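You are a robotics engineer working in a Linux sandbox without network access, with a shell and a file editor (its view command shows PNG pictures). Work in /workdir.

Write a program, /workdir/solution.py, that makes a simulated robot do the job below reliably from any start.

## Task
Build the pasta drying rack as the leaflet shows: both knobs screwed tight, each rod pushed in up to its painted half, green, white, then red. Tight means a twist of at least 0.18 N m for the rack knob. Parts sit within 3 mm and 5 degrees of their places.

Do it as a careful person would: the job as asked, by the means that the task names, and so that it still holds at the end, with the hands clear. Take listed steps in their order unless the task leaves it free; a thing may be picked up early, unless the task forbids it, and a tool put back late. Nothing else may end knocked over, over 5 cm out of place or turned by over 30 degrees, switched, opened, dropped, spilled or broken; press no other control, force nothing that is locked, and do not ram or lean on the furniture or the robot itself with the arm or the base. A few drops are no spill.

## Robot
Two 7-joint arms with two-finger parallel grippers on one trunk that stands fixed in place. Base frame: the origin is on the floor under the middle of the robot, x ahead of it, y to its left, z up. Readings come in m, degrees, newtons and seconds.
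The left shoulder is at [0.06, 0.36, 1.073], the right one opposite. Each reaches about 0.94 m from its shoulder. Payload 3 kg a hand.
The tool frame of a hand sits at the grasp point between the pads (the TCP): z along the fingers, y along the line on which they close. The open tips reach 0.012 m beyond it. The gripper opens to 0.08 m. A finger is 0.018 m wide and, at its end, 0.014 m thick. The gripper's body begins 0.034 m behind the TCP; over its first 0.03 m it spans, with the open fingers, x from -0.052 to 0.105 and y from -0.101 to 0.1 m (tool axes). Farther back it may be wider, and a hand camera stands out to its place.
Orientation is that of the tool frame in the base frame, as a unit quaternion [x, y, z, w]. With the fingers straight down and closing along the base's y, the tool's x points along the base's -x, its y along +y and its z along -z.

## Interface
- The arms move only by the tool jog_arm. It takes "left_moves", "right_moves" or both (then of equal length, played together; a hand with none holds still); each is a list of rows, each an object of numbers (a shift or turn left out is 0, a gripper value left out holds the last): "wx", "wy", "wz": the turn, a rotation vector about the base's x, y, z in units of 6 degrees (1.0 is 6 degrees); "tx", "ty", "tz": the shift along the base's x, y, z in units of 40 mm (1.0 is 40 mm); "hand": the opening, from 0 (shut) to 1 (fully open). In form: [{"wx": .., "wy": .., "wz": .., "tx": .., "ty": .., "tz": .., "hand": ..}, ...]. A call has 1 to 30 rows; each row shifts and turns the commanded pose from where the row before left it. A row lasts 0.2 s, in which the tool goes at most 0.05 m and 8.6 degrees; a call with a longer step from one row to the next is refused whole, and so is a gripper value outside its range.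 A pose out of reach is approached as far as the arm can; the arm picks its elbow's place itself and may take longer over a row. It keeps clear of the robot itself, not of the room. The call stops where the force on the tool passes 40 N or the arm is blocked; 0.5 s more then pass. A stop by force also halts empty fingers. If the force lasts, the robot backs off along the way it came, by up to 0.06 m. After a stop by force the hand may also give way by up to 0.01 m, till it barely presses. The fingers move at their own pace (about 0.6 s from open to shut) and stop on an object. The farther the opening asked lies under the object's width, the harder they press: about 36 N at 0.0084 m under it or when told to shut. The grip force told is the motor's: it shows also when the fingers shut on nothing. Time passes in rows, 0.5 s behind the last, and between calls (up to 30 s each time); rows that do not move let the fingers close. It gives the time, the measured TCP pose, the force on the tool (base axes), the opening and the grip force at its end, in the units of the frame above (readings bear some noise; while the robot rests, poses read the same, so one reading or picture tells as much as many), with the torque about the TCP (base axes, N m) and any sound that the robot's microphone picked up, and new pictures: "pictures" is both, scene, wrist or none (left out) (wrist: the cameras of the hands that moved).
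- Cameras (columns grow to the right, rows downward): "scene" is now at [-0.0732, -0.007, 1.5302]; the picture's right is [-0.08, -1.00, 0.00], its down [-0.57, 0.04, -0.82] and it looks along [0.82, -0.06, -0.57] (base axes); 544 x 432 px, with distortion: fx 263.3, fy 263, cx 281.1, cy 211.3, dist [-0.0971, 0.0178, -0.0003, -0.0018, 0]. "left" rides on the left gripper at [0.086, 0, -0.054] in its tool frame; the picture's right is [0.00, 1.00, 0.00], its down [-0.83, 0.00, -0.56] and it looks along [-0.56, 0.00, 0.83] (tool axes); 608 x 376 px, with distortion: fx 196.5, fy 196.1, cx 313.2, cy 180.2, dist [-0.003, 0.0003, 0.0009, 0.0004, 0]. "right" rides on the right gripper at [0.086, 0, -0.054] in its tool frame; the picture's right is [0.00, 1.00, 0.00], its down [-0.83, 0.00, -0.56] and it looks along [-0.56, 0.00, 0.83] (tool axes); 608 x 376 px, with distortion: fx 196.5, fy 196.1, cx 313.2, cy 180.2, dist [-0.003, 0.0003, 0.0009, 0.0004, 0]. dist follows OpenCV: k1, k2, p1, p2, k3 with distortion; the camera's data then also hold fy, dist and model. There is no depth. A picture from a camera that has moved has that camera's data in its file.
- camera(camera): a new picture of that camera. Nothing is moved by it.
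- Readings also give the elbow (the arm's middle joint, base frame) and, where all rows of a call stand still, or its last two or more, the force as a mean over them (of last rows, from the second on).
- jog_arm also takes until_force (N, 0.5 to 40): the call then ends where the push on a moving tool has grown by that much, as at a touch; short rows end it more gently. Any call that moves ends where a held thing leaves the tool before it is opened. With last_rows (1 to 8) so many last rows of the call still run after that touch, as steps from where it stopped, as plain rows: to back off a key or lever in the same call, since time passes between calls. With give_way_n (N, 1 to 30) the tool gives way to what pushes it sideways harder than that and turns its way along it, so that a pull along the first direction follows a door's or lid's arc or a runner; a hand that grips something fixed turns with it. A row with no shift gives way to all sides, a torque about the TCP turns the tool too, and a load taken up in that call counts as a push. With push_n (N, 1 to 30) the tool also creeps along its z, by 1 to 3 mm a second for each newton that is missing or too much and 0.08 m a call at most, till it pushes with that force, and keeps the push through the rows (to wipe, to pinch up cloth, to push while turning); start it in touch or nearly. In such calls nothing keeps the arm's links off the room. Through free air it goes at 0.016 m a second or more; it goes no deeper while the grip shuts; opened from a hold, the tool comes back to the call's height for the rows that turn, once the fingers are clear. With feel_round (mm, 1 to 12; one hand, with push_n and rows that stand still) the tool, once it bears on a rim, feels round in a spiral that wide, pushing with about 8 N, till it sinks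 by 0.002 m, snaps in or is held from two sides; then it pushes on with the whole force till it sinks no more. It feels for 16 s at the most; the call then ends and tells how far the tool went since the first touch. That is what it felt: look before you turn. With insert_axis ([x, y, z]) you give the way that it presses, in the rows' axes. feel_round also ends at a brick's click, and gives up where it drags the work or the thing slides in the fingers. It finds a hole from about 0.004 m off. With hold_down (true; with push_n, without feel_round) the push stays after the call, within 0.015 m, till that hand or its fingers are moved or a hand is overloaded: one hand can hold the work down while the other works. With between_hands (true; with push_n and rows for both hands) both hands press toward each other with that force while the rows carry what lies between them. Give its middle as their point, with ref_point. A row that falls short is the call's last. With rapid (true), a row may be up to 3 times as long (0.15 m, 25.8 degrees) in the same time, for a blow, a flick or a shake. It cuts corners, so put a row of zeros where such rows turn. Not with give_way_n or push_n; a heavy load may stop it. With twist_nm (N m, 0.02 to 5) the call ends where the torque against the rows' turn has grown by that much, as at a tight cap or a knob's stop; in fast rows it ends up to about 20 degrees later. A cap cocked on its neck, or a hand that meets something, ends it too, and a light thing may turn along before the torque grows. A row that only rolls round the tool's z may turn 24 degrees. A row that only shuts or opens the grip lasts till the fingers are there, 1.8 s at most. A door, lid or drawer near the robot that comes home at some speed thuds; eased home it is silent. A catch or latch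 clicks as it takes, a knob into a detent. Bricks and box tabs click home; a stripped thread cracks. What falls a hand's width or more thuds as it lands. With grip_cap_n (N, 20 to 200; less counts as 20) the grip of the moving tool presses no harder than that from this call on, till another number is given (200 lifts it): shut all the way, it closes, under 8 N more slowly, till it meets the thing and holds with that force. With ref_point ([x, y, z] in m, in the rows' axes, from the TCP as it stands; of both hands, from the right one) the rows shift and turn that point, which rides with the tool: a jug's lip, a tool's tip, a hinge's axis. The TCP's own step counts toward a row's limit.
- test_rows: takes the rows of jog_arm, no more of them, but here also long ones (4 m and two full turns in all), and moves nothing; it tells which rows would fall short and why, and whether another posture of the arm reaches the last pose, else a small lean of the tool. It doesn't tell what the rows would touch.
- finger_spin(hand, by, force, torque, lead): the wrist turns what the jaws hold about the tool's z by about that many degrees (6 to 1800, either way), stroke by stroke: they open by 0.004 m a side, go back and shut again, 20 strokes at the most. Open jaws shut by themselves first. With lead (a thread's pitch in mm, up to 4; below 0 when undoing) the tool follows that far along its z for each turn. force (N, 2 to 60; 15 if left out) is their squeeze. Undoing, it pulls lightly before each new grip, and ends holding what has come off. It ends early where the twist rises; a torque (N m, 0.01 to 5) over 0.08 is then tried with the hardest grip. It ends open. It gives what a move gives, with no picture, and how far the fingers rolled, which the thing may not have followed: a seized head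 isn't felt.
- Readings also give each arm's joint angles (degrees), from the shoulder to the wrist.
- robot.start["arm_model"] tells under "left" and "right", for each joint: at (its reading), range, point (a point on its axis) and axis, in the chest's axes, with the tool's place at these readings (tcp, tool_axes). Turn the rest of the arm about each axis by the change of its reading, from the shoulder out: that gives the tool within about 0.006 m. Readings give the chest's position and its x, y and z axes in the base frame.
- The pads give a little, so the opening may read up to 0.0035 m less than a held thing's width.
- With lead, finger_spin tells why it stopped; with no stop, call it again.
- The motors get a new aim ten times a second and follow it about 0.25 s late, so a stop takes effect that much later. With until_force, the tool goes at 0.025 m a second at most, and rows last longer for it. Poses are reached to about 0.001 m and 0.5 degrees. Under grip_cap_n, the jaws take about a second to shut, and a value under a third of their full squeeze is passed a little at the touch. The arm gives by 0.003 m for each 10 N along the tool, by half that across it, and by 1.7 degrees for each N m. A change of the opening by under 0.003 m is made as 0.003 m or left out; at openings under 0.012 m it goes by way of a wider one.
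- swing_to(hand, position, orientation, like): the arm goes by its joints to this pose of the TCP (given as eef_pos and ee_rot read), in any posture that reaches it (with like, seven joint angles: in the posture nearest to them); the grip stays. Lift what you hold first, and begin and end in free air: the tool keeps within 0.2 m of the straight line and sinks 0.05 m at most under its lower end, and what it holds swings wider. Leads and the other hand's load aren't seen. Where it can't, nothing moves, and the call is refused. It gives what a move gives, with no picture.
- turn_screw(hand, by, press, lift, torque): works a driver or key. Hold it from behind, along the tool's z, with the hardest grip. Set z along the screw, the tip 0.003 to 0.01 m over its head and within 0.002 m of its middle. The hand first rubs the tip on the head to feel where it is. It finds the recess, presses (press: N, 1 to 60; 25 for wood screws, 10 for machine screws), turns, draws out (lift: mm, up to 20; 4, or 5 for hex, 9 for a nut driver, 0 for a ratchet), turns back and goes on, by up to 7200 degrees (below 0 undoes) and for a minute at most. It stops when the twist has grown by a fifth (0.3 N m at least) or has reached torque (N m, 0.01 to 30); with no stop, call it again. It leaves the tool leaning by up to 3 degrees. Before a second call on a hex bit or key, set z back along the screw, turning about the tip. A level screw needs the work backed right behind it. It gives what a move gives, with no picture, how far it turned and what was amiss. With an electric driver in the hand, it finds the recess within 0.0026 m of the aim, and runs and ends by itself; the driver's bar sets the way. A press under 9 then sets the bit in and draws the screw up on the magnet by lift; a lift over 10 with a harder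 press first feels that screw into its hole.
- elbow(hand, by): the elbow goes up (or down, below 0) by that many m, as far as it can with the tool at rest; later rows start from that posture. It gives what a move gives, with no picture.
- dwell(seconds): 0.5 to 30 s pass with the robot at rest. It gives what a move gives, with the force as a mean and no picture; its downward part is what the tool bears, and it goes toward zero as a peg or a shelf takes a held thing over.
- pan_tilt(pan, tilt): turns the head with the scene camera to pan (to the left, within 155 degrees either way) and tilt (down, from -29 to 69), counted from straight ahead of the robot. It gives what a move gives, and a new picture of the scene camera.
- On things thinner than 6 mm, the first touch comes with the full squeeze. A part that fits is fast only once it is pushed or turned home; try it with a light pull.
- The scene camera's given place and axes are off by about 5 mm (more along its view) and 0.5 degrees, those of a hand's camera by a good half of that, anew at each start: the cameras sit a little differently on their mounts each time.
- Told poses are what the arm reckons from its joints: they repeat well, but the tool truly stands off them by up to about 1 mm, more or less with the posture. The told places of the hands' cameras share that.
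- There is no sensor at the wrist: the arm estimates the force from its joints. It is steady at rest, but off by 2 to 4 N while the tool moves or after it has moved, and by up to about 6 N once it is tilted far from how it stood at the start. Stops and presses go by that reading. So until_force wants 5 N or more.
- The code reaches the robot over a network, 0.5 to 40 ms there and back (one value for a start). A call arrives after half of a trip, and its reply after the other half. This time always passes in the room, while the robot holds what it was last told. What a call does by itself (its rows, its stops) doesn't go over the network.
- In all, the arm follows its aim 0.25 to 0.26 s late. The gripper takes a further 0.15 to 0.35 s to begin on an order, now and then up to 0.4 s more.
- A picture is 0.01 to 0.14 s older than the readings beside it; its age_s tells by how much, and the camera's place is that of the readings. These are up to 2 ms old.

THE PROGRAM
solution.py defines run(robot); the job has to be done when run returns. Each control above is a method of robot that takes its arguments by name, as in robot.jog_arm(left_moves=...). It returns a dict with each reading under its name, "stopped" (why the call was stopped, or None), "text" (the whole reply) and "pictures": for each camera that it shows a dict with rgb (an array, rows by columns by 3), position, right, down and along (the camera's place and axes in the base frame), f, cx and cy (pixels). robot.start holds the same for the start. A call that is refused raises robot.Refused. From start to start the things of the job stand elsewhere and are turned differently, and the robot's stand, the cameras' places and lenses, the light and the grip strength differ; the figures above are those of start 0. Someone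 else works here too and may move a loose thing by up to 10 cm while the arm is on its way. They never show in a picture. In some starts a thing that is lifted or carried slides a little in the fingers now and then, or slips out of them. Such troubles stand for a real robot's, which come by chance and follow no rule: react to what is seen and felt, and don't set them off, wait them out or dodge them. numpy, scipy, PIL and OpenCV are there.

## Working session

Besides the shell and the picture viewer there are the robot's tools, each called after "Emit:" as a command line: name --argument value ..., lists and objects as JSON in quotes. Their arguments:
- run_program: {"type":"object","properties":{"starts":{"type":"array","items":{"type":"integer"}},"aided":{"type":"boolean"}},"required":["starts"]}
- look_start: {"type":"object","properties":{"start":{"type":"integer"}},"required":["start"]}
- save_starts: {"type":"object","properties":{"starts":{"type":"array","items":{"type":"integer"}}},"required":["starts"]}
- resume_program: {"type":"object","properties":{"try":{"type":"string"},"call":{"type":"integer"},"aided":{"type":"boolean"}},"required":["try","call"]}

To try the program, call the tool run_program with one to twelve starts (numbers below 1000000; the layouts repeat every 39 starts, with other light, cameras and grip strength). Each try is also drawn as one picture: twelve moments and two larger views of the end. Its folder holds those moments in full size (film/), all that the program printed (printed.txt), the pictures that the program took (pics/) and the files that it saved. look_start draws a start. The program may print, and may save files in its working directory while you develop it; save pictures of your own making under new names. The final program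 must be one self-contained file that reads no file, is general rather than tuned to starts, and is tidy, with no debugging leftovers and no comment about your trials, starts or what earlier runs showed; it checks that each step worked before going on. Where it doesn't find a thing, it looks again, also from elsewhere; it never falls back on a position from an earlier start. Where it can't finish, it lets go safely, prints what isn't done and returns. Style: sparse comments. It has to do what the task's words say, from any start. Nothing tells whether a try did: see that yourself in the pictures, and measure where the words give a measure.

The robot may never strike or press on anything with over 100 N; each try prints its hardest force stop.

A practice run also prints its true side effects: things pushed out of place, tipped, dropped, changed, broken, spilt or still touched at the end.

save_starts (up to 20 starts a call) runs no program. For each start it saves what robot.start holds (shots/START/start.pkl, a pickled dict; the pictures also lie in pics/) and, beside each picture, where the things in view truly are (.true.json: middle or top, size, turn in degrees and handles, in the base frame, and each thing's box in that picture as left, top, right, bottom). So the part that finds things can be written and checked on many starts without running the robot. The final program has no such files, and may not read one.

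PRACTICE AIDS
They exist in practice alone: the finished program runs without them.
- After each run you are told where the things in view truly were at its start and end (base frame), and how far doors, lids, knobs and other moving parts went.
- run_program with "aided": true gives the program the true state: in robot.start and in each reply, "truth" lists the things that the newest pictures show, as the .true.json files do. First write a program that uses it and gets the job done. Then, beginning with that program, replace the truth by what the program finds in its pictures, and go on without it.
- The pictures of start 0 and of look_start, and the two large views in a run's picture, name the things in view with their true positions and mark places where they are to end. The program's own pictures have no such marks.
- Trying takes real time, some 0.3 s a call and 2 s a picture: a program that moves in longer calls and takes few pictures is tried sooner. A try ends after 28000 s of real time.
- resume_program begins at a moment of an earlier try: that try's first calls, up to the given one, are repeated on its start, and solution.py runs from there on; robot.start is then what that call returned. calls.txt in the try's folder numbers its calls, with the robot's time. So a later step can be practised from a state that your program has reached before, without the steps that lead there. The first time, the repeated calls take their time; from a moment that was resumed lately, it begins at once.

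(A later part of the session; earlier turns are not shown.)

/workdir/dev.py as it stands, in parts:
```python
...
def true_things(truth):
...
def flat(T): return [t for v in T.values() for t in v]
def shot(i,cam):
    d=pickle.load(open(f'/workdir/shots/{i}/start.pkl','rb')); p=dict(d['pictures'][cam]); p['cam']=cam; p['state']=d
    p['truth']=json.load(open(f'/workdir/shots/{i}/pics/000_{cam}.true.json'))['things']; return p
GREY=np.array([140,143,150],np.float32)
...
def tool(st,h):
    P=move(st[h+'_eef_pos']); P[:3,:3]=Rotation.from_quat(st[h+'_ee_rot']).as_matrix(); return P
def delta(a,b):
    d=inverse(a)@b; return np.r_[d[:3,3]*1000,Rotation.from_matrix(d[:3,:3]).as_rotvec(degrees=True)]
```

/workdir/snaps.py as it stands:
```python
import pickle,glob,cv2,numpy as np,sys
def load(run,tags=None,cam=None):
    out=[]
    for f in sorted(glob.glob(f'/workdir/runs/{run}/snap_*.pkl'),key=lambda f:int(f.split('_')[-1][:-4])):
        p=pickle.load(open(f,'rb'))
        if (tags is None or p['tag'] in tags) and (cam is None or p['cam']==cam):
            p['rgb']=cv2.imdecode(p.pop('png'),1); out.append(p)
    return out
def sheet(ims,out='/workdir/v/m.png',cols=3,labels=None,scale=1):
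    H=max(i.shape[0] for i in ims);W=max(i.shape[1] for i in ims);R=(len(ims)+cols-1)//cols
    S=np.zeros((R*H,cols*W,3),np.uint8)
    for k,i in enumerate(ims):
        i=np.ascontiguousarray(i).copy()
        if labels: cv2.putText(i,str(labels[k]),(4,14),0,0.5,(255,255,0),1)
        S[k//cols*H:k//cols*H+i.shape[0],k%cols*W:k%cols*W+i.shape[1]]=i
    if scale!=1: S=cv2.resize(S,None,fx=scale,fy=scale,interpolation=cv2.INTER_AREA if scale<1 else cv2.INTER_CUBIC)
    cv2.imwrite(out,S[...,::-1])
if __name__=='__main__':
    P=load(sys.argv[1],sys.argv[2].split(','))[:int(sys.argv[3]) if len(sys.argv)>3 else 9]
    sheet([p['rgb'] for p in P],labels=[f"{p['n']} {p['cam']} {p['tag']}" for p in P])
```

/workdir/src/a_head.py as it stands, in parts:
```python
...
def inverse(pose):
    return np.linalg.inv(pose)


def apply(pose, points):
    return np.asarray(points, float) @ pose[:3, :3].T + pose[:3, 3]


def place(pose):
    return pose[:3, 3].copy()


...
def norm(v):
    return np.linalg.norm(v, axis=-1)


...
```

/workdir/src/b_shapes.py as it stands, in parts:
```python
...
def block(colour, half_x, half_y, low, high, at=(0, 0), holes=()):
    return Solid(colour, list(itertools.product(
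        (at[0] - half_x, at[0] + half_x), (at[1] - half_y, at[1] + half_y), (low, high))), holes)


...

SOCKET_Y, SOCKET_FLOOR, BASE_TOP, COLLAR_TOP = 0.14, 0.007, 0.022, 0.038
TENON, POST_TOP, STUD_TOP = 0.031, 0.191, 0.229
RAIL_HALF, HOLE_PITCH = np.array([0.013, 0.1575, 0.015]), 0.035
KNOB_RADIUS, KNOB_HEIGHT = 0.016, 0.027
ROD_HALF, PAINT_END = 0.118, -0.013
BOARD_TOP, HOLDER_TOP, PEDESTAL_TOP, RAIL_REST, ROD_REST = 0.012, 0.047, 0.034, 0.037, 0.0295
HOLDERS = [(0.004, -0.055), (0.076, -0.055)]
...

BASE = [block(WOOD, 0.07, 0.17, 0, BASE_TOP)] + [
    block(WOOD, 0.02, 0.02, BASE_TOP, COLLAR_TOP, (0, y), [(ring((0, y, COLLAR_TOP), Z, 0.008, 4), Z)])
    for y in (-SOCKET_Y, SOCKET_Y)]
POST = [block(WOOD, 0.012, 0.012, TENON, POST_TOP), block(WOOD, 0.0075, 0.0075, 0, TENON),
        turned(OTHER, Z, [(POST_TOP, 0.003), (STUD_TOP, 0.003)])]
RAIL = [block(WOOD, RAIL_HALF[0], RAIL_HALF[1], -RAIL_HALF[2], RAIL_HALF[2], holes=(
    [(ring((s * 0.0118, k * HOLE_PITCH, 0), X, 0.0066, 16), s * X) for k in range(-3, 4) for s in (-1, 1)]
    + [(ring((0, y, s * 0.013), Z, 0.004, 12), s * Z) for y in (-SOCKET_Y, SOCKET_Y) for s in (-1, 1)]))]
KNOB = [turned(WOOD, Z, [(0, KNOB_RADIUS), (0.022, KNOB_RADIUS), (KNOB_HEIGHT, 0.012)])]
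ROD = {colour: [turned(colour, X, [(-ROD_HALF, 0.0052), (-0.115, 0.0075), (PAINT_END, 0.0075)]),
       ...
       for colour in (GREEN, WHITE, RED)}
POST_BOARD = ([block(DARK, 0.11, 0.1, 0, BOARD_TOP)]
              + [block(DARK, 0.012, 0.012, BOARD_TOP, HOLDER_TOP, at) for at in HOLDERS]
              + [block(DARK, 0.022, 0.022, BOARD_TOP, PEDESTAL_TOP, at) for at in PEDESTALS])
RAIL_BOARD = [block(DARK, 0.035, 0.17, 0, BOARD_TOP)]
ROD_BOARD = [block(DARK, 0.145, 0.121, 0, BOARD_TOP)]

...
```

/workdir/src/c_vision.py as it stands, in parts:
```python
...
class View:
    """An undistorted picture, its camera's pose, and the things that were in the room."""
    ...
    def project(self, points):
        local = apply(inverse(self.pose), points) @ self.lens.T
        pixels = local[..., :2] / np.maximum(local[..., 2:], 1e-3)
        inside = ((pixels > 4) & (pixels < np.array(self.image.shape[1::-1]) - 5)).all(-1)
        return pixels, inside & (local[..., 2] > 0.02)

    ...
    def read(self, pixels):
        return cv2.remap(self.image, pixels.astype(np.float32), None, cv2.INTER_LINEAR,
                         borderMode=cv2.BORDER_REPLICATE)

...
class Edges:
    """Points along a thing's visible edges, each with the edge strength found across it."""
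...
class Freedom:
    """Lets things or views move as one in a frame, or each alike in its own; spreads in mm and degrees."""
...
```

View /workdir/v/m.png

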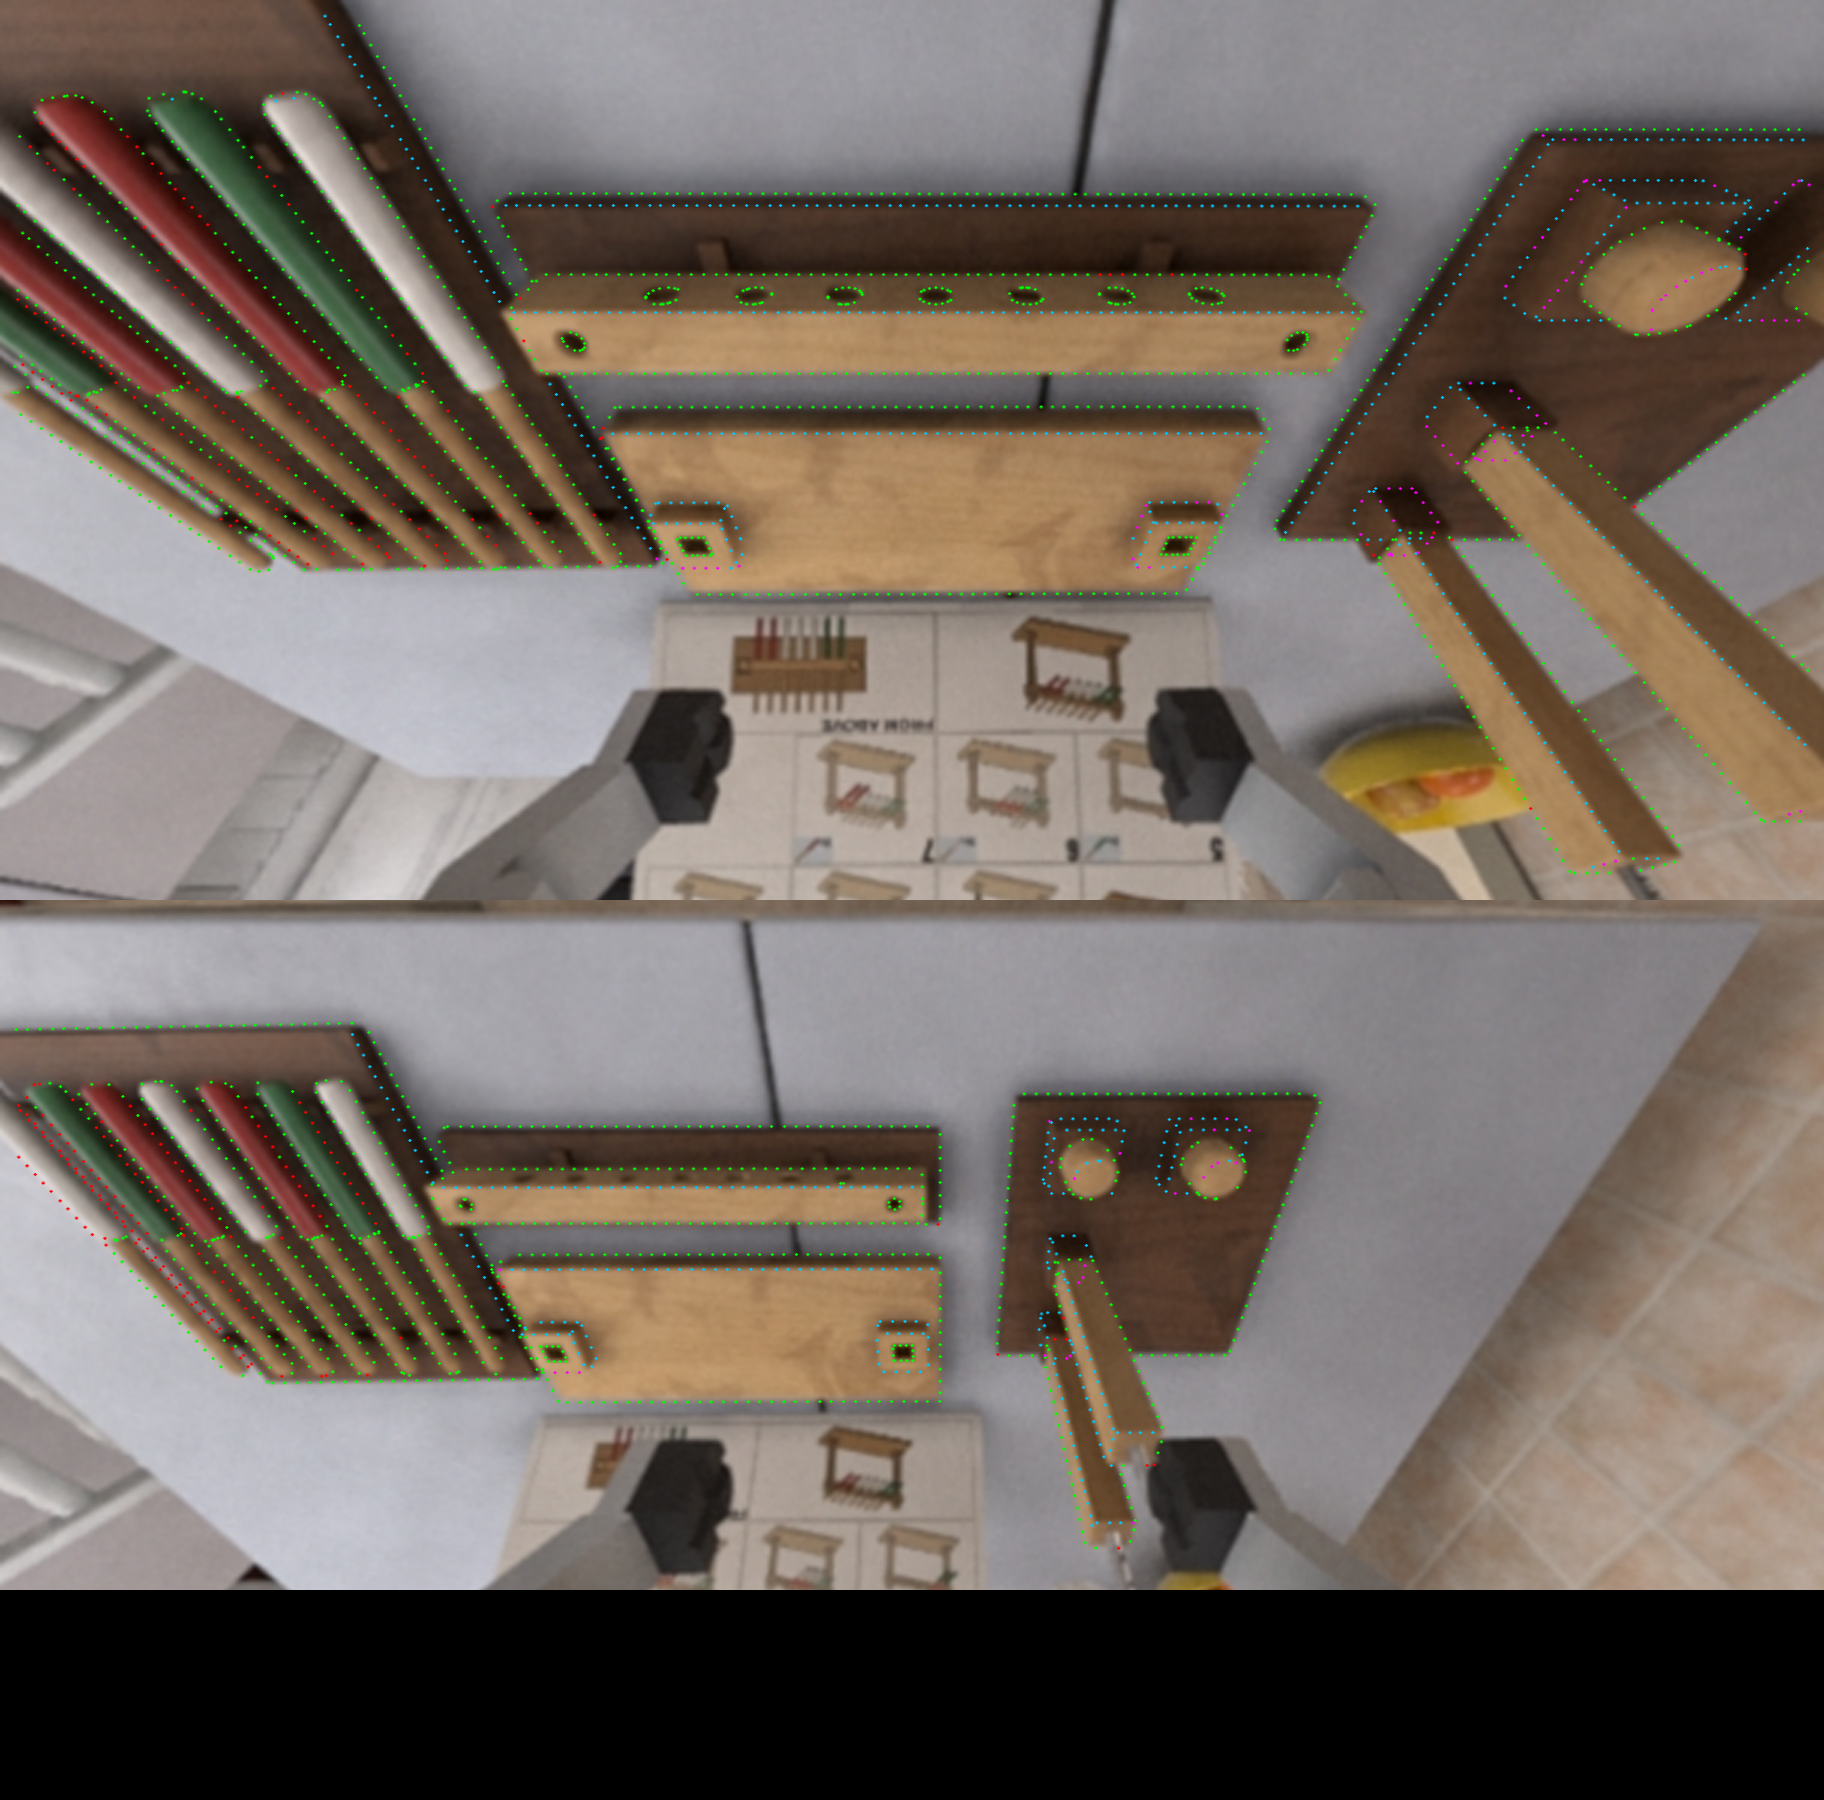

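```bash
cd /workdir; cat > t3.py <<'EOF'
from dev import *
import collections
RUNS=[0,1,2,4,7,9,13,16]; mounts={}; res=collections.defaultdict(list)
for s in RUNS:
    A=load(f'010_start{s}')
    for cam in ('left','right'):
        P=[p for p in A if p['cam']==cam and p['tag'] in ('survey','survey2','base')][:3]
        T=true_things(A[1]['truth']); S=flat(T)
        V=[View(p,np.eye(4),GREY) for p in P]
        use=[t for t in S if 'drying' not in t.name]
        fr=[Freedom(V,[3,3,4,.3,.3,.3])]+[Freedom([t],[.3,.3,0,0,0,.3]) for t in use if 'base' not in t.name and 'rail' not in t.name]
        r=fit(V,use,S,fr); m=mounts[s,cam]=inverse(V[0].told)@V[0].pose
        print(s,cam,delta(np.eye(4),m),'%.2f'%min(r.values()))
    for p in A:
        if p['cam']!='left' or p['tag'] not in ('base','post_pre','overview','rail_pre','rail_pre2','knob_look','knob_pre','knob_done','knob_hover','survey2','post_done') or s in(9,13) and p['n']>25: continue
        S=flat(true_things(p['truth'])); v=View(p,mounts[s,'left'],GREY)
        for t in S:
            if 'drying' in t.name: continue
            e=Edges(v,t,S,3)
            if len(e.points)<10: continue
            ed=np.vstack([x.edges for x in t.solids]); k=e.score.argmax(1); ok=e.score.max(1)>0.3
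            mm=e.found[np.arange(len(k)),k]/norm(e.gain)*1000
            for i in np.flatnonzero(ok):
                a,b=ed[e.edge[i],:2]; mid=(a+b)/2; d=np.abs(b-a).argmax()
                if 'knob' in t.name: key=(t.name,'xyz'[2 if d==2 else 0],int(e.kind[i]),round(mid[2]*1000))
                elif e.kind[i]==HOLE: key=(t.name,'hole',int(np.abs(ed[e.edge[i],2]).argmax()))
                else:
                    if t.name=='post board' and mid[2]>0.012: mid=np.r_[0,0,mid[2]]
                    key=(t.name,'xyz'[d],int(e.kind[i]),tuple(int(round(abs(x)*1000)) if j<2 else int(round(x*1000)) for j,x in enumerate(mid)))
                res[key].append((mm[i],mm[i]*norm(e.gain[i])/1000))
pickle.dump(mounts,open('mounts.pkl','wb'))
for k in sorted(res,key=str):
    r=np.array(res[k])
    if len(r)>120: print(k,len(r),'mm %.2f px %.2f sd %.2f'%(np.median(r[:,0]),np.median(r[:,1]),r[:,1].std()))
EOF
python3 t3.py | sed 's/pasta //; s/rack //'
```

```text
0 left [-0.49  0.03  0.43  0.2   0.    0.09] 0.83
0 right [-0.04  2.26 -1.64  0.07 -0.3   0.07] 0.87
1 left [-0.06  1.91 -7.51 -0.25  0.16  0.12] 0.75
1 right [-0.84 -0.55 -2.57  0.07 -0.33  0.04] 0.86
2 left [-4.84 -4.07 -0.71 -0.2   0.37 -0.24] 0.86
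2 right [ -1.04  -0.38 -12.19  -0.14  -0.39   0.29] 0.00
4 left [ 0.34  0.67 -0.72 -0.14  0.18  0.26] 0.88
4 right [ 1.18 -0.84 -0.66 -0.13 -0.12 -0.1 ] 0.42
7 left [-0.31  2.86  0.85 -0.04 -0.06  0.06] 0.82
7 right [  0.47  -1.39 -10.19   0.07   0.17   0.25] 0.90
9 left [-1.13  2.9  -0.27 -0.06  0.23 -0.28] 0.81
9 right [ 1.72  0.85  8.53  0.15 -0.03 -0.09] 0.87
13 left [ 0.52 -1.38 -1.04  0.01 -0.01 -0.08] 0.85
13 right [ 3.1  -3.16  0.62 -0.3   0.12  0.18] 0.00
16 left [ 2.08 -0.46 -2.41 -0.    0.16  0.08] 0.77
16 right [-3.83  1.27 -4.01 -0.14  0.08  0.27] 0.50
('base', 'hole', 2) 1115 mm -0.22 px -0.15 sd 0.54
('base', 'x', 0, (0, 120, 22)) 649 mm -0.16 px -0.10 sd 1.45
('base', 'x', 0, (0, 120, 38)) 227 mm -0.97 px -0.73 sd 1.32
('base', 'x', 0, (0, 160, 22)) 168 mm 0.06 px 0.04 sd 1.27
('base', 'x', 0, (0, 160, 38)) 423 mm -0.64 px -0.45 sd 0.91
('base', 'x', 0, (0, 170, 0)) 544 mm -0.62 px -0.40 sd 0.75
('base', 'x', 0, (0, 170, 22)) 2072 mm -0.83 px -0.58 sd 1.00
('base', 'x', 1, (0, 120, 38)) 544 mm 0.09 px 0.07 sd 1.26
('base', 'x', 1, (0, 170, 22)) 399 mm -0.01 px -0.00 sd 0.89
('base', 'y', 0, (20, 140, 22)) 953 mm -0.19 px -0.14 sd 1.70
('base', 'y', 0, (20, 140, 38)) 461 mm -1.02 px -0.73 sd 1.24
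('base', 'y', 0, (70, 0, 0)) 3169 mm -1.11 px -0.74 sd 0.62
('base', 'y', 0, (70, 0, 22)) 4441 mm -1.32 px -0.78 sd 0.65
('base', 'y', 1, (20, 140, 38)) 990 mm 0.16 px 0.12 sd 1.19
('base', 'y', 1, (70, 0, 22)) 4387 mm 0.17 px 0.12 sd 0.72
('base', 'z', 0, (20, 120, 30)) 358 mm -0.70 px -0.50 sd 0.81
('base', 'z', 0, (20, 160, 30)) 332 mm -0.97 px -0.64 sd 0.99
('base', 'z', 0, (70, 170, 11)) 343 mm -1.30 px -0.87 sd 0.90
('base', 'z', 1, (20, 120, 30)) 194 mm 0.39 px 0.26 sd 1.53
('post board', 'x', 0, (0, 0, 34)) 526 mm -0.08 px -0.09 sd 0.98
('post board', 'x', 0, (0, 0, 47)) 323 mm 1.84 px 1.38 sd 1.69
('post board', 'x', 0, (0, 100, 0)) 1362 mm -0.94 px -0.69 sd 0.41
('post board', 'x', 0, (0, 100, 12)) 2848 mm 0.55 px 0.43 sd 0.79
('post board', 'x', 0, (4, 67, 12)) 152 mm 0.97 px 0.79 sd 1.34
('post board', 'x', 0, (75, 3, 12)) 345 mm -0.90 px -0.85 sd 1.56
('post board', 'x', 0, (75, 33, 12)) 209 mm 0.27 px 0.31 sd 1.35
('post board', 'x', 0, (75, 77, 12)) 272 mm -0.99 px -0.73 sd 1.56
('post board', 'x', 0, (76, 67, 12)) 125 mm 0.91 px 0.65 sd 1.47
('post board', 'x', 1, (0, 0, 34)) 774 mm 0.01 px 0.01 sd 1.33
('post board', 'x', 1, (0, 0, 47)) 192 mm 1.00 px 0.81 sd 1.88
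('post board', 'x', 1, (0, 100, 12)) 824 mm -1.01 px -0.80 sd 0.60
('post board', 'y', 0, (0, 0, 34)) 499 mm -0.38 px -0.36 sd 1.01
('post board', 'y', 0, (0, 0, 47)) 381 mm 1.18 px 0.81 sd 1.15
('post board', 'y', 0, (110, 0, 0)) 1845 mm -0.63 px -0.72 sd 0.69
('post board', 'y', 0, (110, 0, 12)) 2133 mm 0.47 px 0.30 sd 0.65
('post board', 'y', 0, (64, 55, 12)) 164 mm 1.22 px 0.79 sd 1.56
('post board', 'y', 0, (8, 55, 12)) 239 mm 1.53 px 1.12 sd 1.23
('post board', 'y', 0, (97, 25, 12)) 366 mm -0.52 px -0.52 sd 1.71
('post board', 'y', 0, (97, 55, 12)) 438 mm -0.43 px -0.40 sd 1.71
('post board', 'y', 1, (0, 0, 34)) 1006 mm 0.30 px 0.37 sd 0.87
('post board', 'y', 1, (0, 0, 47)) 366 mm -1.27 px -1.01 sd 1.79
('post board', 'y', 1, (110, 0, 12)) 1757 mm -0.77 px -0.83 sd 0.94
('post board', 'z', 0, (0, 0, 23)) 594 mm -0.51 px -0.58 sd 1.35
('post board', 'z', 0, (0, 0, 30)) 938 mm 2.96 px 1.99 sd 1.61
('post board', 'z', 0, (110, 100, 6)) 137 mm -1.13 px -1.02 sd 0.82
('post board', 'z', 1, (0, 0, 23)) 227 mm 0.28 px 0.41 sd 1.22
('post board', 'z', 1, (0, 0, 30)) 438 mm 0.77 px 0.55 sd 1.23
('knob', 'x', 0, 0) 1075 mm -0.40 px -0.40 sd 0.95
('knob', 'x', 0, 22) 649 mm -0.38 px -0.35 sd 0.66
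('knob', 'x', 0, 27) 518 mm -0.66 px -0.81 sd 0.99
('knob', 'x', 1, 27) 563 mm -1.22 px -1.30 sd 1.97
('knob', 'z', 0, 11) 1050 mm -0.01 px -0.01 sd 1.10
('knob', 'z', 0, 24) 231 mm -0.43 px -0.49 sd 1.13
('post', 'x', 0, (0, 12, 191)) 232 mm -0.42 px -0.41 sd 1.04
('post', 'x', 0, (0, 12, 31)) 507 mm -0.82 px -0.58 sd 1.06
('post', 'x', 0, (0, 8, 31)) 136 mm 0.24 px 0.24 sd 2.18
('post', 'x', 1, (0, 8, 31)) 219 mm -1.69 px -1.17 sd 1.68
('post', 'y', 0, (12, 0, 191)) 293 mm -0.30 px -0.24 sd 1.08
('post', 'y', 0, (12, 0, 31)) 566 mm -0.62 px -0.43 sd 0.96
('post', 'y', 0, (8, 0, 31)) 141 mm -2.55 px -1.68 sd 1.89
('post', 'y', 1, (12, 0, 191)) 201 mm -0.75 px -0.58 sd 0.70
('post', 'y', 1, (8, 0, 31)) 180 mm 1.16 px 1.02 sd 1.90
('post', 'z', 0, (12, 12, 111)) 8303 mm -0.64 px -0.52 sd 0.96
('post', 'z', 0, (8, 8, 16)) 240 mm 1.27 px 0.98 sd 1.76
('post', 'z', 1, (12, 12, 111)) 2834 mm -0.26 px -0.23 sd 1.23
('rail', 'hole', 0) 3573 mm -0.74 px -0.75 sd 1.03
('rail', 'hole', 2) 862 mm 0.28 px 0.23 sd 0.77
('rail', 'x', 0, (0, 158, 15)) 407 mm 1.30 px 1.16 sd 0.87
('rail', 'y', 0, (13, 0, -15)) 3188 mm 0.06 px 0.05 sd 0.84
('rail', 'y', 0, (13, 0, 15)) 4677 mm -0.09 px -0.08 sd 0.91
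('rail', 'y', 1, (13, 0, 15)) 3324 mm 0.12 px 0.11 sd 0.78
('rail', 'z', 0, (13, 158, 0)) 408 mm 1.17 px 1.22 sd 1.07
('rail board', 'x', 0, (0, 170, 0)) 480 mm -0.14 px -0.11 sd 0.68
('rail board', 'x', 0, (0, 170, 12)) 753 mm 0.06 px 0.04 sd 0.81
('rail board', 'x', 1, (0, 170, 12)) 292 mm 0.47 px 0.44 sd 1.07
('rail board', 'y', 0, (35, 0, 0)) 3108 mm -0.61 px -0.51 sd 0.52
('rail board', 'y', 0, (35, 0, 12)) 3327 mm 0.26 px 0.22 sd 0.98
('rail board', 'y', 1, (35, 0, 12)) 2453 mm -0.93 px -0.77 sd 0.66
('rod board', 'x', 0, (0, 121, 0)) 1476 mm -1.41 px -0.99 sd 0.79
('rod board', 'x', 0, (0, 121, 12)) 638 mm 0.25 px 0.18 sd 1.16
('rod board', 'x', 1, (0, 121, 12)) 1302 mm -1.27 px -1.05 sd 1.21
('rod board', 'y', 0, (145, 0, 0)) 473 mm -0.49 px -0.49 sd 0.60
('rod board', 'y', 0, (145, 0, 12)) 934 mm 0.08 px 0.04 sd 0.39
('rod board', 'y', 1, (145, 0, 12)) 200 mm -1.17 px -1.26 sd 0.40
```

```bash
cd /workdir; python3 - <<'EOF'
import re
s=open('src/b_shapes.py').read()
s=s.replace("BASE = [block(WOOD, 0.07, 0.17, 0, BASE_TOP)] + [\n    block(WOOD, 0.02, 0.02, BASE_TOP, COLLAR_TOP,","BASE = [block(WOOD, 0.0692, 0.1694, 0.0007, BASE_TOP)] + [\n    block(WOOD, 0.0195, 0.0195, BASE_TOP, COLLAR_TOP,")
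s=s.replace("0.14, 0.007, 0.022, 0.038","0.14, 0.007, 0.0214, 0.0377")
s=s.replace("block(WOOD, 0.012, 0.012, TENON","block(WOOD, 0.0115, 0.0115, TENON")
s=s.replace("0.013, 0.1575, 0.015","0.013, 0.1587, 0.015").replace("X, 0.0066, 16)","X, 0.006, 16)").replace("Z, 0.004, 12)","Z, 0.0042, 12)")
s=s.replace("(0.022, KNOB_RADIUS), (KNOB_HEIGHT, 0.012)","(0.0215, KNOB_RADIUS), (KNOB_HEIGHT, 0.0112)")
s=s.replace("= 0.012, 0.047, 0.034, 0.037","= 0.0132, 0.047, 0.034, 0.037")
s=s.replace("block(DARK, 0.11, 0.1, 0,","block(DARK, 0.1095, 0.0995, 0.0005,").replace("block(DARK, 0.012, 0.012, BOARD_TOP","block(DARK, 0.0145, 0.0145, BOARD_TOP")
s=s.replace("block(DARK, 0.035, 0.17, 0,","block(DARK, 0.0345, 0.1695, 0.0005,").replace("block(DARK, 0.145, 0.121, 0,","block(DARK, 0.1445, 0.1205, 0.0005,")
open('src/b_shapes.py','w').write(s)
EOF
python3 t3.py | head -16 | grep left
cat > t4.py <<'EOF'
from dev import *
M=pickle.load(open('mounts.pkl','rb')); ims=[]
for s,tag in ((7,'survey'),(7,'rail_pre2'),(7,'drag0'),(4,'survey'),(4,'knob_look'),(4,'rail_grip')):
    p=load(f'010_start{s}',[tag],'left')[0]; v=View(p,M[s,'left'],GREY); Tt=tool(p['state'],'left'); o=p['state']['left_opening']/2
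    x0=int(313+o*1900-25); im=cv2.resize(np.clip(v.image[215:335,x0:x0+150]*1.5,0,255).astype(np.uint8),None,fx=4,fy=4,interpolation=cv2.INTER_CUBIC)
    def line(a,b,c):
        q=v.project(apply(Tt,[a,b]))[0]; q=np.rint((q-[x0,215]+.5)*4-.5).astype(int); cv2.line(im,tuple(q[0]),tuple(q[1]),c,1)
    for x,c in ((0.009,(0,255,0)),(-0.009,(255,0,0))):
        for dy in (0,0.01,0.02,0.03): line((x,o+dy,0.012),(x,o+dy,-0.03),c) if x>0 or dy==0 else 0
        for z in (0.012,0.002,-0.008,-0.018,-0.028): line((x,o,z),(x,o+(0.03 if x>0 else 0.003),z),c)
    ims.append(im)
sheet(ims)
EOF
python3 t4.py
```

```text
0 left [-0.2  -0.01  0.69  0.17 -0.04  0.09] 0.82
1 left [ 0.1   1.85 -7.2  -0.28  0.13  0.13] 0.71
2 left [-4.42 -4.26 -0.23 -0.23  0.31 -0.27] 0.85
4 left [ 0.61  0.55 -0.42 -0.17  0.14  0.26] 0.86
7 left [-0.3   2.92  0.9  -0.07 -0.08  0.07] 0.78
9 left [-1.24  3.13  0.14 -0.05  0.25 -0.29] 0.75
13 left [ 1.68 -1.28 -0.62  0.02 -0.15 -0.15] 0.83
16 left [ 2.19 -0.31 -1.77  0.01  0.15  0.05] 0.79
```

View /workdir/v/m.png

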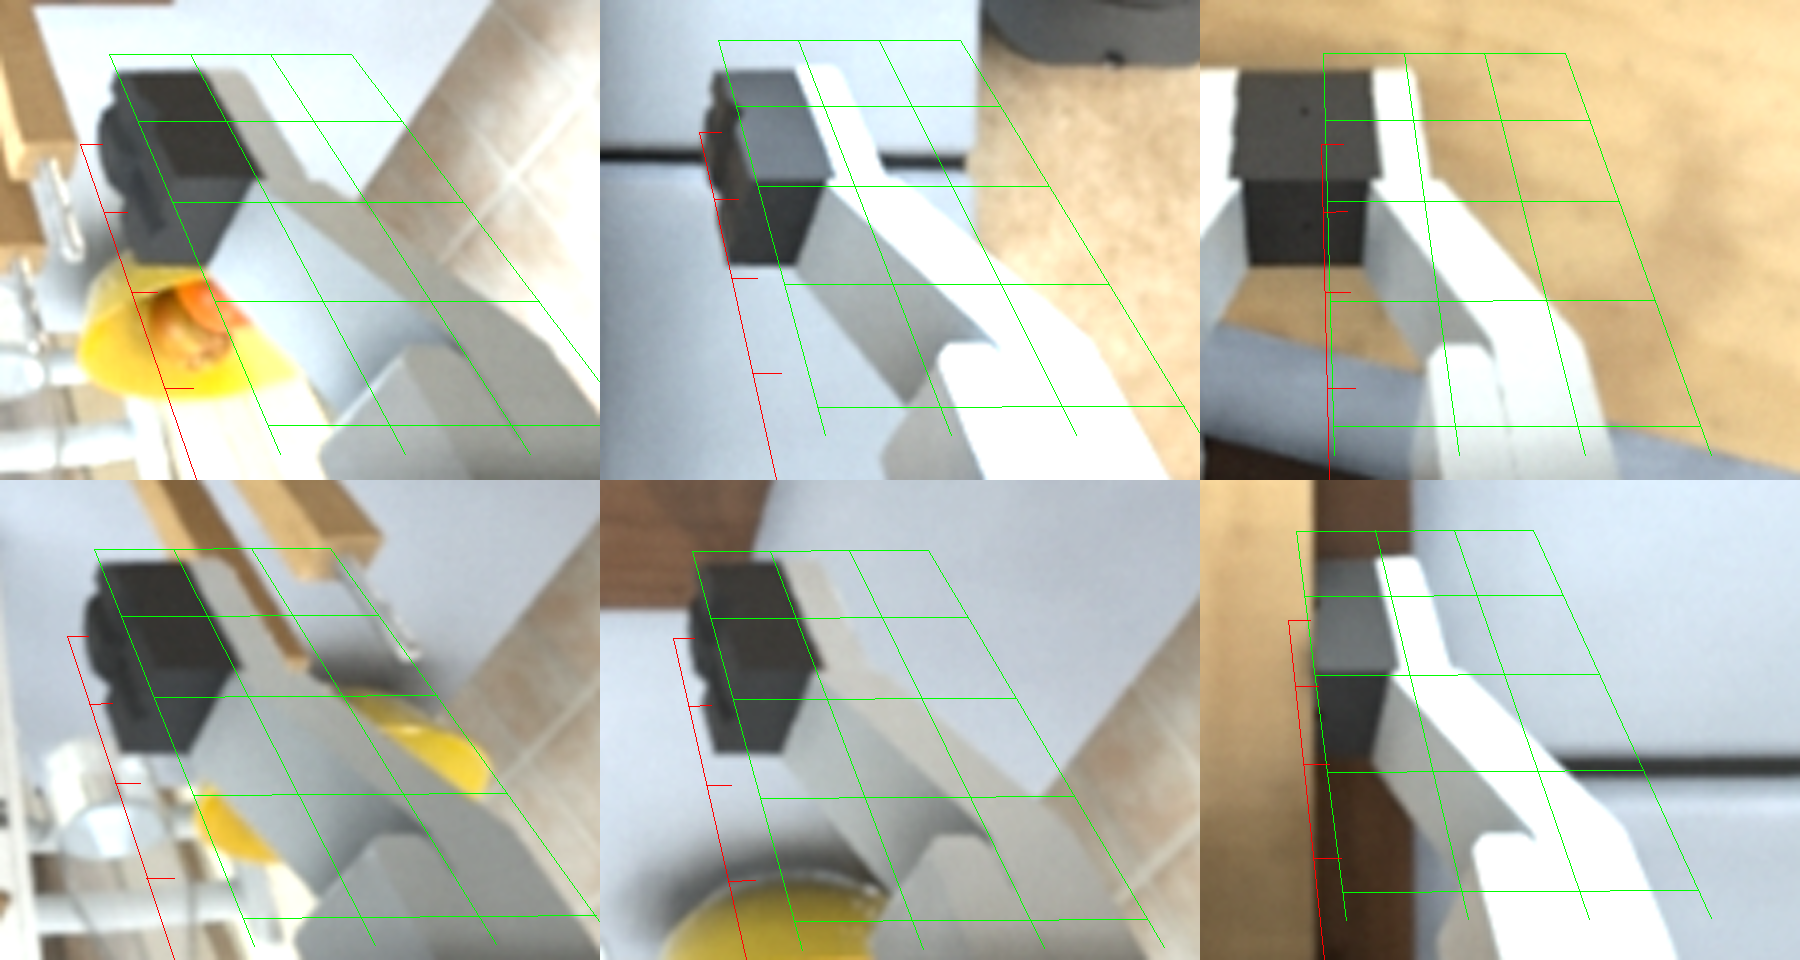

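```bash
cd /workdir; cat > t5.py <<'EOF'
from dev import *
for s in (7,4):
  for p in load(f'010_start{s}',None,'left')[:16]:
    v=View(p,np.eye(4),GREY); Tt=tool(p['state'],'left'); d=inverse(Tt)@v.told
    if p['tag']=='survey': d0=d
    print(s,p['tag'].ljust(10),d[:3,3]*1000,delta(d0,d)[3:],p['age_s'])
print(p['position'],p['right'],p['along'],p['state']['left_eef_pos'],p['state']['left_ee_rot'])
R=[]
for i in range(39):
    for h in ('left','right'):
        p=shot(i,h); v=View(p,np.eye(4),GREY); R.append((inverse(tool(p['state'],h))@v.told)[:3].ravel())
np.set_printoptions(precision=5); print(np.mean(R,0).reshape(3,4),np.std(R,0).reshape(3,4)); print({k:p[k] for k in ('f','fy','cx','cy','dist')},{k:shot(3,'right')[k] for k in ('f','fy','cx','cy','dist')})
EOF
python3 t5.py
```

```text
7 survey     [ 86.8    1.91 -54.4 ] [ 0. -0.  0.] 0.054
7 survey2    [ 87.55   1.15 -54.96] [-0.02  0.09 -0.06] 0.055
7 base       [ 86.74   1.09 -54.62] [ 0.01  0.17 -0.  ] 0.025
7 drag0      [ 86.28  -2.   -54.24] [ 0.03  0.01 -0.01] 0.046
7 drag1      [ 86.12  -1.87 -53.79] [-0.08 -0.09 -0.14] 0.04
7 drag0      [ 86.11  -1.72 -54.94] [ 0.1   0.01 -0.03] 0.052
7 drag1      [ 86.24  -1.61 -54.3 ] [ 0.01 -0.06 -0.12] 0.051
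7 base       [ 86.81   1.36 -55.04] [0.1  0.15 0.06] 0.03
7 post_pre   [ 86.44   1.44 -55.12] [ 0.05 -0.03  0.07] 0.035
7 post_grip  [ 86.45   1.57 -54.75] [-0.08  0.02 -0.05] 0.048
7 post_carry [ 86.44   1.79 -54.79] [ 0.08 -0.04  0.02] 0.037
7 post_hover [ 86.33   1.56 -54.7 ] [0.   0.07 0.02] 0.04
7 post_done  [ 86.41   1.45 -55.12] [ 0.02  0.05 -0.01] 0.032
7 overview   [ 86.74   1.57 -54.63] [-0.03  0.13 -0.01] 0.036
7 post_pre   [ 86.54   1.64 -54.35] [ 0.01  0.06 -0.02] 0.04
7 post_grip  [ 86.3    1.64 -54.98] [ 0.03 -0.04  0.05] 0.03
4 survey     [ 87.1    1.62 -54.5 ] [-0.  0.  0.] 0.018
4 survey2    [ 88.13   0.51 -54.78] [0.01 0.03 0.  ] 0.038
4 base       [ 87.1    1.4  -54.89] [ 0.02 -0.01  0.03] 0.031
4 post_pre   [ 86.73   1.67 -54.99] [ 0.06 -0.01  0.14] 0.036
4 post_grip  [ 86.58   1.4  -55.41] [ 0.05 -0.06  0.09] 0.028
4 post_carry [ 86.54   1.9  -54.88] [ 0.01 -0.16  0.02] 0.03
4 post_hover [ 86.75   1.47 -55.1 ] [-0.03 -0.01  0.09] 0.024
4 post_done  [ 86.69   1.81 -55.05] [-0.01  0.05  0.08] 0.044
4 overview   [ 87.26   1.46 -54.61] [ 0.   -0.09  0.02] 0.036
4 post_pre   [ 86.8    1.67 -54.97] [-0.07 -0.03  0.15] 0.025
4 post_grip  [ 86.73   1.6  -55.13] [ 0.02 -0.08 -0.01] 0.035
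4 post_carry [ 86.87   1.66 -55.28] [-0.   -0.03  0.06] 0.018
4 post_hover [ 86.42   1.77 -55.21] [ 0.03 -0.05  0.12] 0.046
4 post_done  [ 86.91   1.48 -55.07] [-0.03 -0.03 -0.01] 0.032
4 overview   [ 87.11   1.64 -55.08] [0.03 0.01 0.03] 0.027
4 rail_pre   [ 87.38   1.85 -54.57] [ 0.06 -0.11  0.02] 0.02
[0.56 0.13 1.02] [-0.01  1.    0.01] [ 0.56  0.01 -0.83] [0.6426, 0.1339, 0.9692] [-0.003, 1.0, 0.003, 0.001]
[[-0.00024 -0.82672 -0.5626   0.08628]
 [ 1.      -0.0002  -0.00013  0.0001 ]
 [-0.00002 -0.5626   0.82673 -0.05436]] [[0.00107 0.00055 0.00081 0.00082]
 [0.      0.00093 0.00105 0.00092]
 [0.0009  0.00081 0.00056 0.00038]]
{'f': 196.5, 'fy': 196.1, 'cx': 313.2, 'cy': 180.2, 'dist': array([-0.003 ,  0.0003,  0.0009,  0.0004,  0.    ])} {'f': 196.5, 'fy': 196.1, 'cx': 313.2, 'cy': 180.2, 'dist': array([-0.003 ,  0.0003,  0.0009,  0.0004,  0.    ])}
```

```bash
cd /workdir; cat > t6.py <<'EOF'
from dev import *
M=pickle.load(open('mounts.pkl','rb'))
NOM=np.eye(4); NOM[:3]=[[0,-0.8267,-0.5626,0.086],[1,0,0,0],[0,-0.5626,0.8267,-0.054]]
for s in (1,4,7):
  print(s)
  for p in load(f'010_start{s}',['survey','survey2','base','drag1','overview','rail_pre','rail_pre2','knob_look','rail_hover','knob_done','rods'],None)[:14]:
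    h=p['cam']
    if h=='scene' or h=='right' and s!=1: continue
    v=View(p,M[s,h],GREY); Tt=tool(p['state'],h); S=flat(true_things(p['truth'])); use=[t for t in S if 'drying' not in t.name and 'knob' not in t.name]
    r=fit([v],use,S,[Freedom([v],[3,3,3,.3,.3,.3])]+[Freedom([t],[.3,.3,0,0,0,.3]) for t in use if 'board' in t.name],span=8)
    print(' ',h[0],p['tag'].ljust(10),delta(v.told,v.pose),'|',delta(Tt@NOM,v.pose)[:3],'| world told-tcp',(place(v.told)-place(Tt@NOM))*1000)
EOF
python3 t6.py
```

```text
1
  r survey     [-0.88 -0.13 -1.57  0.09 -0.25  0.06] | [-0.85  0.   -1.91] | world told-tcp [-0.09  0.02  0.36]
  l survey     [-1.01  1.84 -7.68 -0.31  0.23  0.18] | [ 0.7   1.93 -7.92] | world told-tcp [-0.08  1.71  0.24]
  l survey2    [-0.16  1.91 -6.4  -0.21  0.17  0.19] | [ 0.73  1.26 -7.67] | world told-tcp [-0.59  1.52  0.46]
  l base       [ 0.53  2.14 -7.07 -0.23  0.08  0.11] | [ 2.11  2.13 -7.84] | world told-tcp [-0.61  1.57  0.49]
  l overview   [-0.61  0.79 -7.92 -0.4   0.15  0.2 ] | [ 1.07  0.97 -8.48] | world told-tcp [-0.36  1.68  0.46]
  l overview   [-0.67  1.06 -8.32 -0.47  0.14  0.18] | [ 0.84  1.05 -8.78] | world told-tcp [-0.4   1.51  0.23]
  l rail_pre   [-0.3   1.73 -6.94 -0.28  0.16  0.2 ] | [ 0.93  1.49 -7.83] | world told-tcp [-0.7   1.24  0.6 ]
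  l rail_pre2  [ 0.4   1.17 -6.75 -0.2  -0.2   0.12] | [ 0.64  2.48 -7.33] | world told-tcp [-0.26  1.32  0.56]
  l rail_hover [-0.8   2.53 -7.87 -0.09  0.19  0.18] | [-0.81  4.46 -8.37] | world told-tcp [0.01 1.91 0.48]
  r rail_hover [-1.68 -1.52 -1.14 -0.15 -0.17 -0.05] | [-1.45 -1.42 -1.16] | world told-tcp [-0.11  0.2   0.1 ]
  l knob_look  [-0.08  1.34 -7.47 -0.29  0.2   0.14] | [ 1.58  1.32 -8.27] | world told-tcp [-0.49  1.65  0.64]
  l knob_done  [ 0.03  0.99 -7.74 -0.48  0.09  0.19] | [ 1.76  0.59 -8.18] | world told-tcp [-0.6   1.73 -0.07]
  l knob_look  [-0.42  1.85 -7.61 -0.25  0.19  0.15] | [ 0.69  1.68 -8.3 ] | world told-tcp [-0.53  1.12  0.49]
4
  l survey     [-0.82  0.58 -0.47 -0.2   0.29  0.32] | [ 0.8  -0.05 -1.51] | world told-tcp [-1.1   1.62  0.5 ]
  l survey2    [ 1.04  1.13  0.34 -0.06  0.1   0.33] | [ 1.55 -0.19 -1.51] | world told-tcp [-1.53  1.7   0.4 ]
  l base       [ 0.04  1.03 -0.43 -0.07  0.15  0.28] | [ 1.44  0.62 -1.79] | world told-tcp [-1.29  1.4   0.58]
  l overview   [ 0.62  0.69 -1.04 -0.16  0.08  0.26] | [ 2.08 -0.01 -2.26] | world told-tcp [-1.39  1.47  0.14]
  l overview   [ 0.    0.33 -1.32 -0.22  0.11  0.28] | [ 1.64  0.02 -2.84] | world told-tcp [-1.4   1.65  0.63]
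  l rail_pre   [-0.02  1.25 -0.74 -0.14  0.12  0.3 ] | [ 1.84  0.43 -1.98] | world told-tcp [-1.39  1.84  0.57]
  l rail_pre2  [ 0.84 -0.25 -0.37  0.07 -0.07  0.28] | [ 1.75  1.39 -1.  ] | world told-tcp [-0.91  1.64  0.61]
  l rail_hover [-0.37  0.56 -1.89  0.1   0.24  0.26] | [ 0.83  2.42 -2.47] | world told-tcp [-1.2   1.87  0.56]
  l knob_look  [-0.11  0.94 -1.34 -0.1   0.2   0.26] | [ 1.47  0.04 -2.33] | world told-tcp [-1.3   1.58  0.3 ]
  l knob_done  [-1.46  2.12  1.01  0.13  0.38  0.35] | [ 0.22  1.91 -0.37] | world told-tcp [-1.25  1.68  0.64]
  l knob_look  [-0.17  0.74 -1.13 -0.05  0.17  0.24] | [ 1.77  0.1  -2.46] | world told-tcp [-1.29  1.93  0.75]
7
  l survey     [-1.49  2.13  0.37 -0.16  0.04  0.08] | [ 0.42  1.69 -0.4 ] | world told-tcp [-0.8   1.91  0.4 ]
  l survey2    [-1.04  2.66  1.85 -0.1   0.05  0.15] | [0.11 1.93 0.19] | world told-tcp [-0.72  1.91  0.68]
  l base       [-0.56  3.16  0.38 -0.06 -0.12  0.05] | [ 0.52  2.89 -0.55] | world told-tcp [-0.88  1.08  0.41]
  l drag1      [ 1.95  3.64 -0.52  0.35  0.05  0.2 ] | [ 0.09  3.42 -0.41] | world told-tcp [-0.28  1.86 -0.12]
  l drag1      [ 2.07  2.87 -0.58  0.07 -0.04  0.16] | [ 0.47  2.84 -0.96] | world told-tcp [-0.38  1.56  0.38]
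  l base       [-1.43  2.74  0.91 -0.09  0.01  0.01] | [-0.07  2.65 -0.4 ] | world told-tcp [-1.07  1.35  0.79]
  l overview   [-2.15  1.29 -0.93 -0.31  0.08  0.02] | [-0.58  1.03 -1.86] | world told-tcp [-0.91  1.57  0.33]
  l overview   [-2.06  1.03 -0.77 -0.32  0.12  0.02] | [-0.54  1.   -1.73] | world told-tcp [-0.8   1.51  0.53]
  l rail_pre   [-1.6   2.4   0.11 -0.17 -0.04  0.04] | [ 0.07  2.17 -0.45] | world told-tcp [-0.51  1.68  0.33]
  l rail_pre2  [ 0.78 -0.35 -0.04 -0.24 -0.4  -0.13] | [ 0.89  0.84 -0.44] | world told-tcp [-0.14  1.19  0.38]
  l rail_hover [-1.17  1.06 -0.69  0.09  0.06  0.15] | [-0.85  2.66 -1.07] | world told-tcp [-0.38  1.58  0.36]
```

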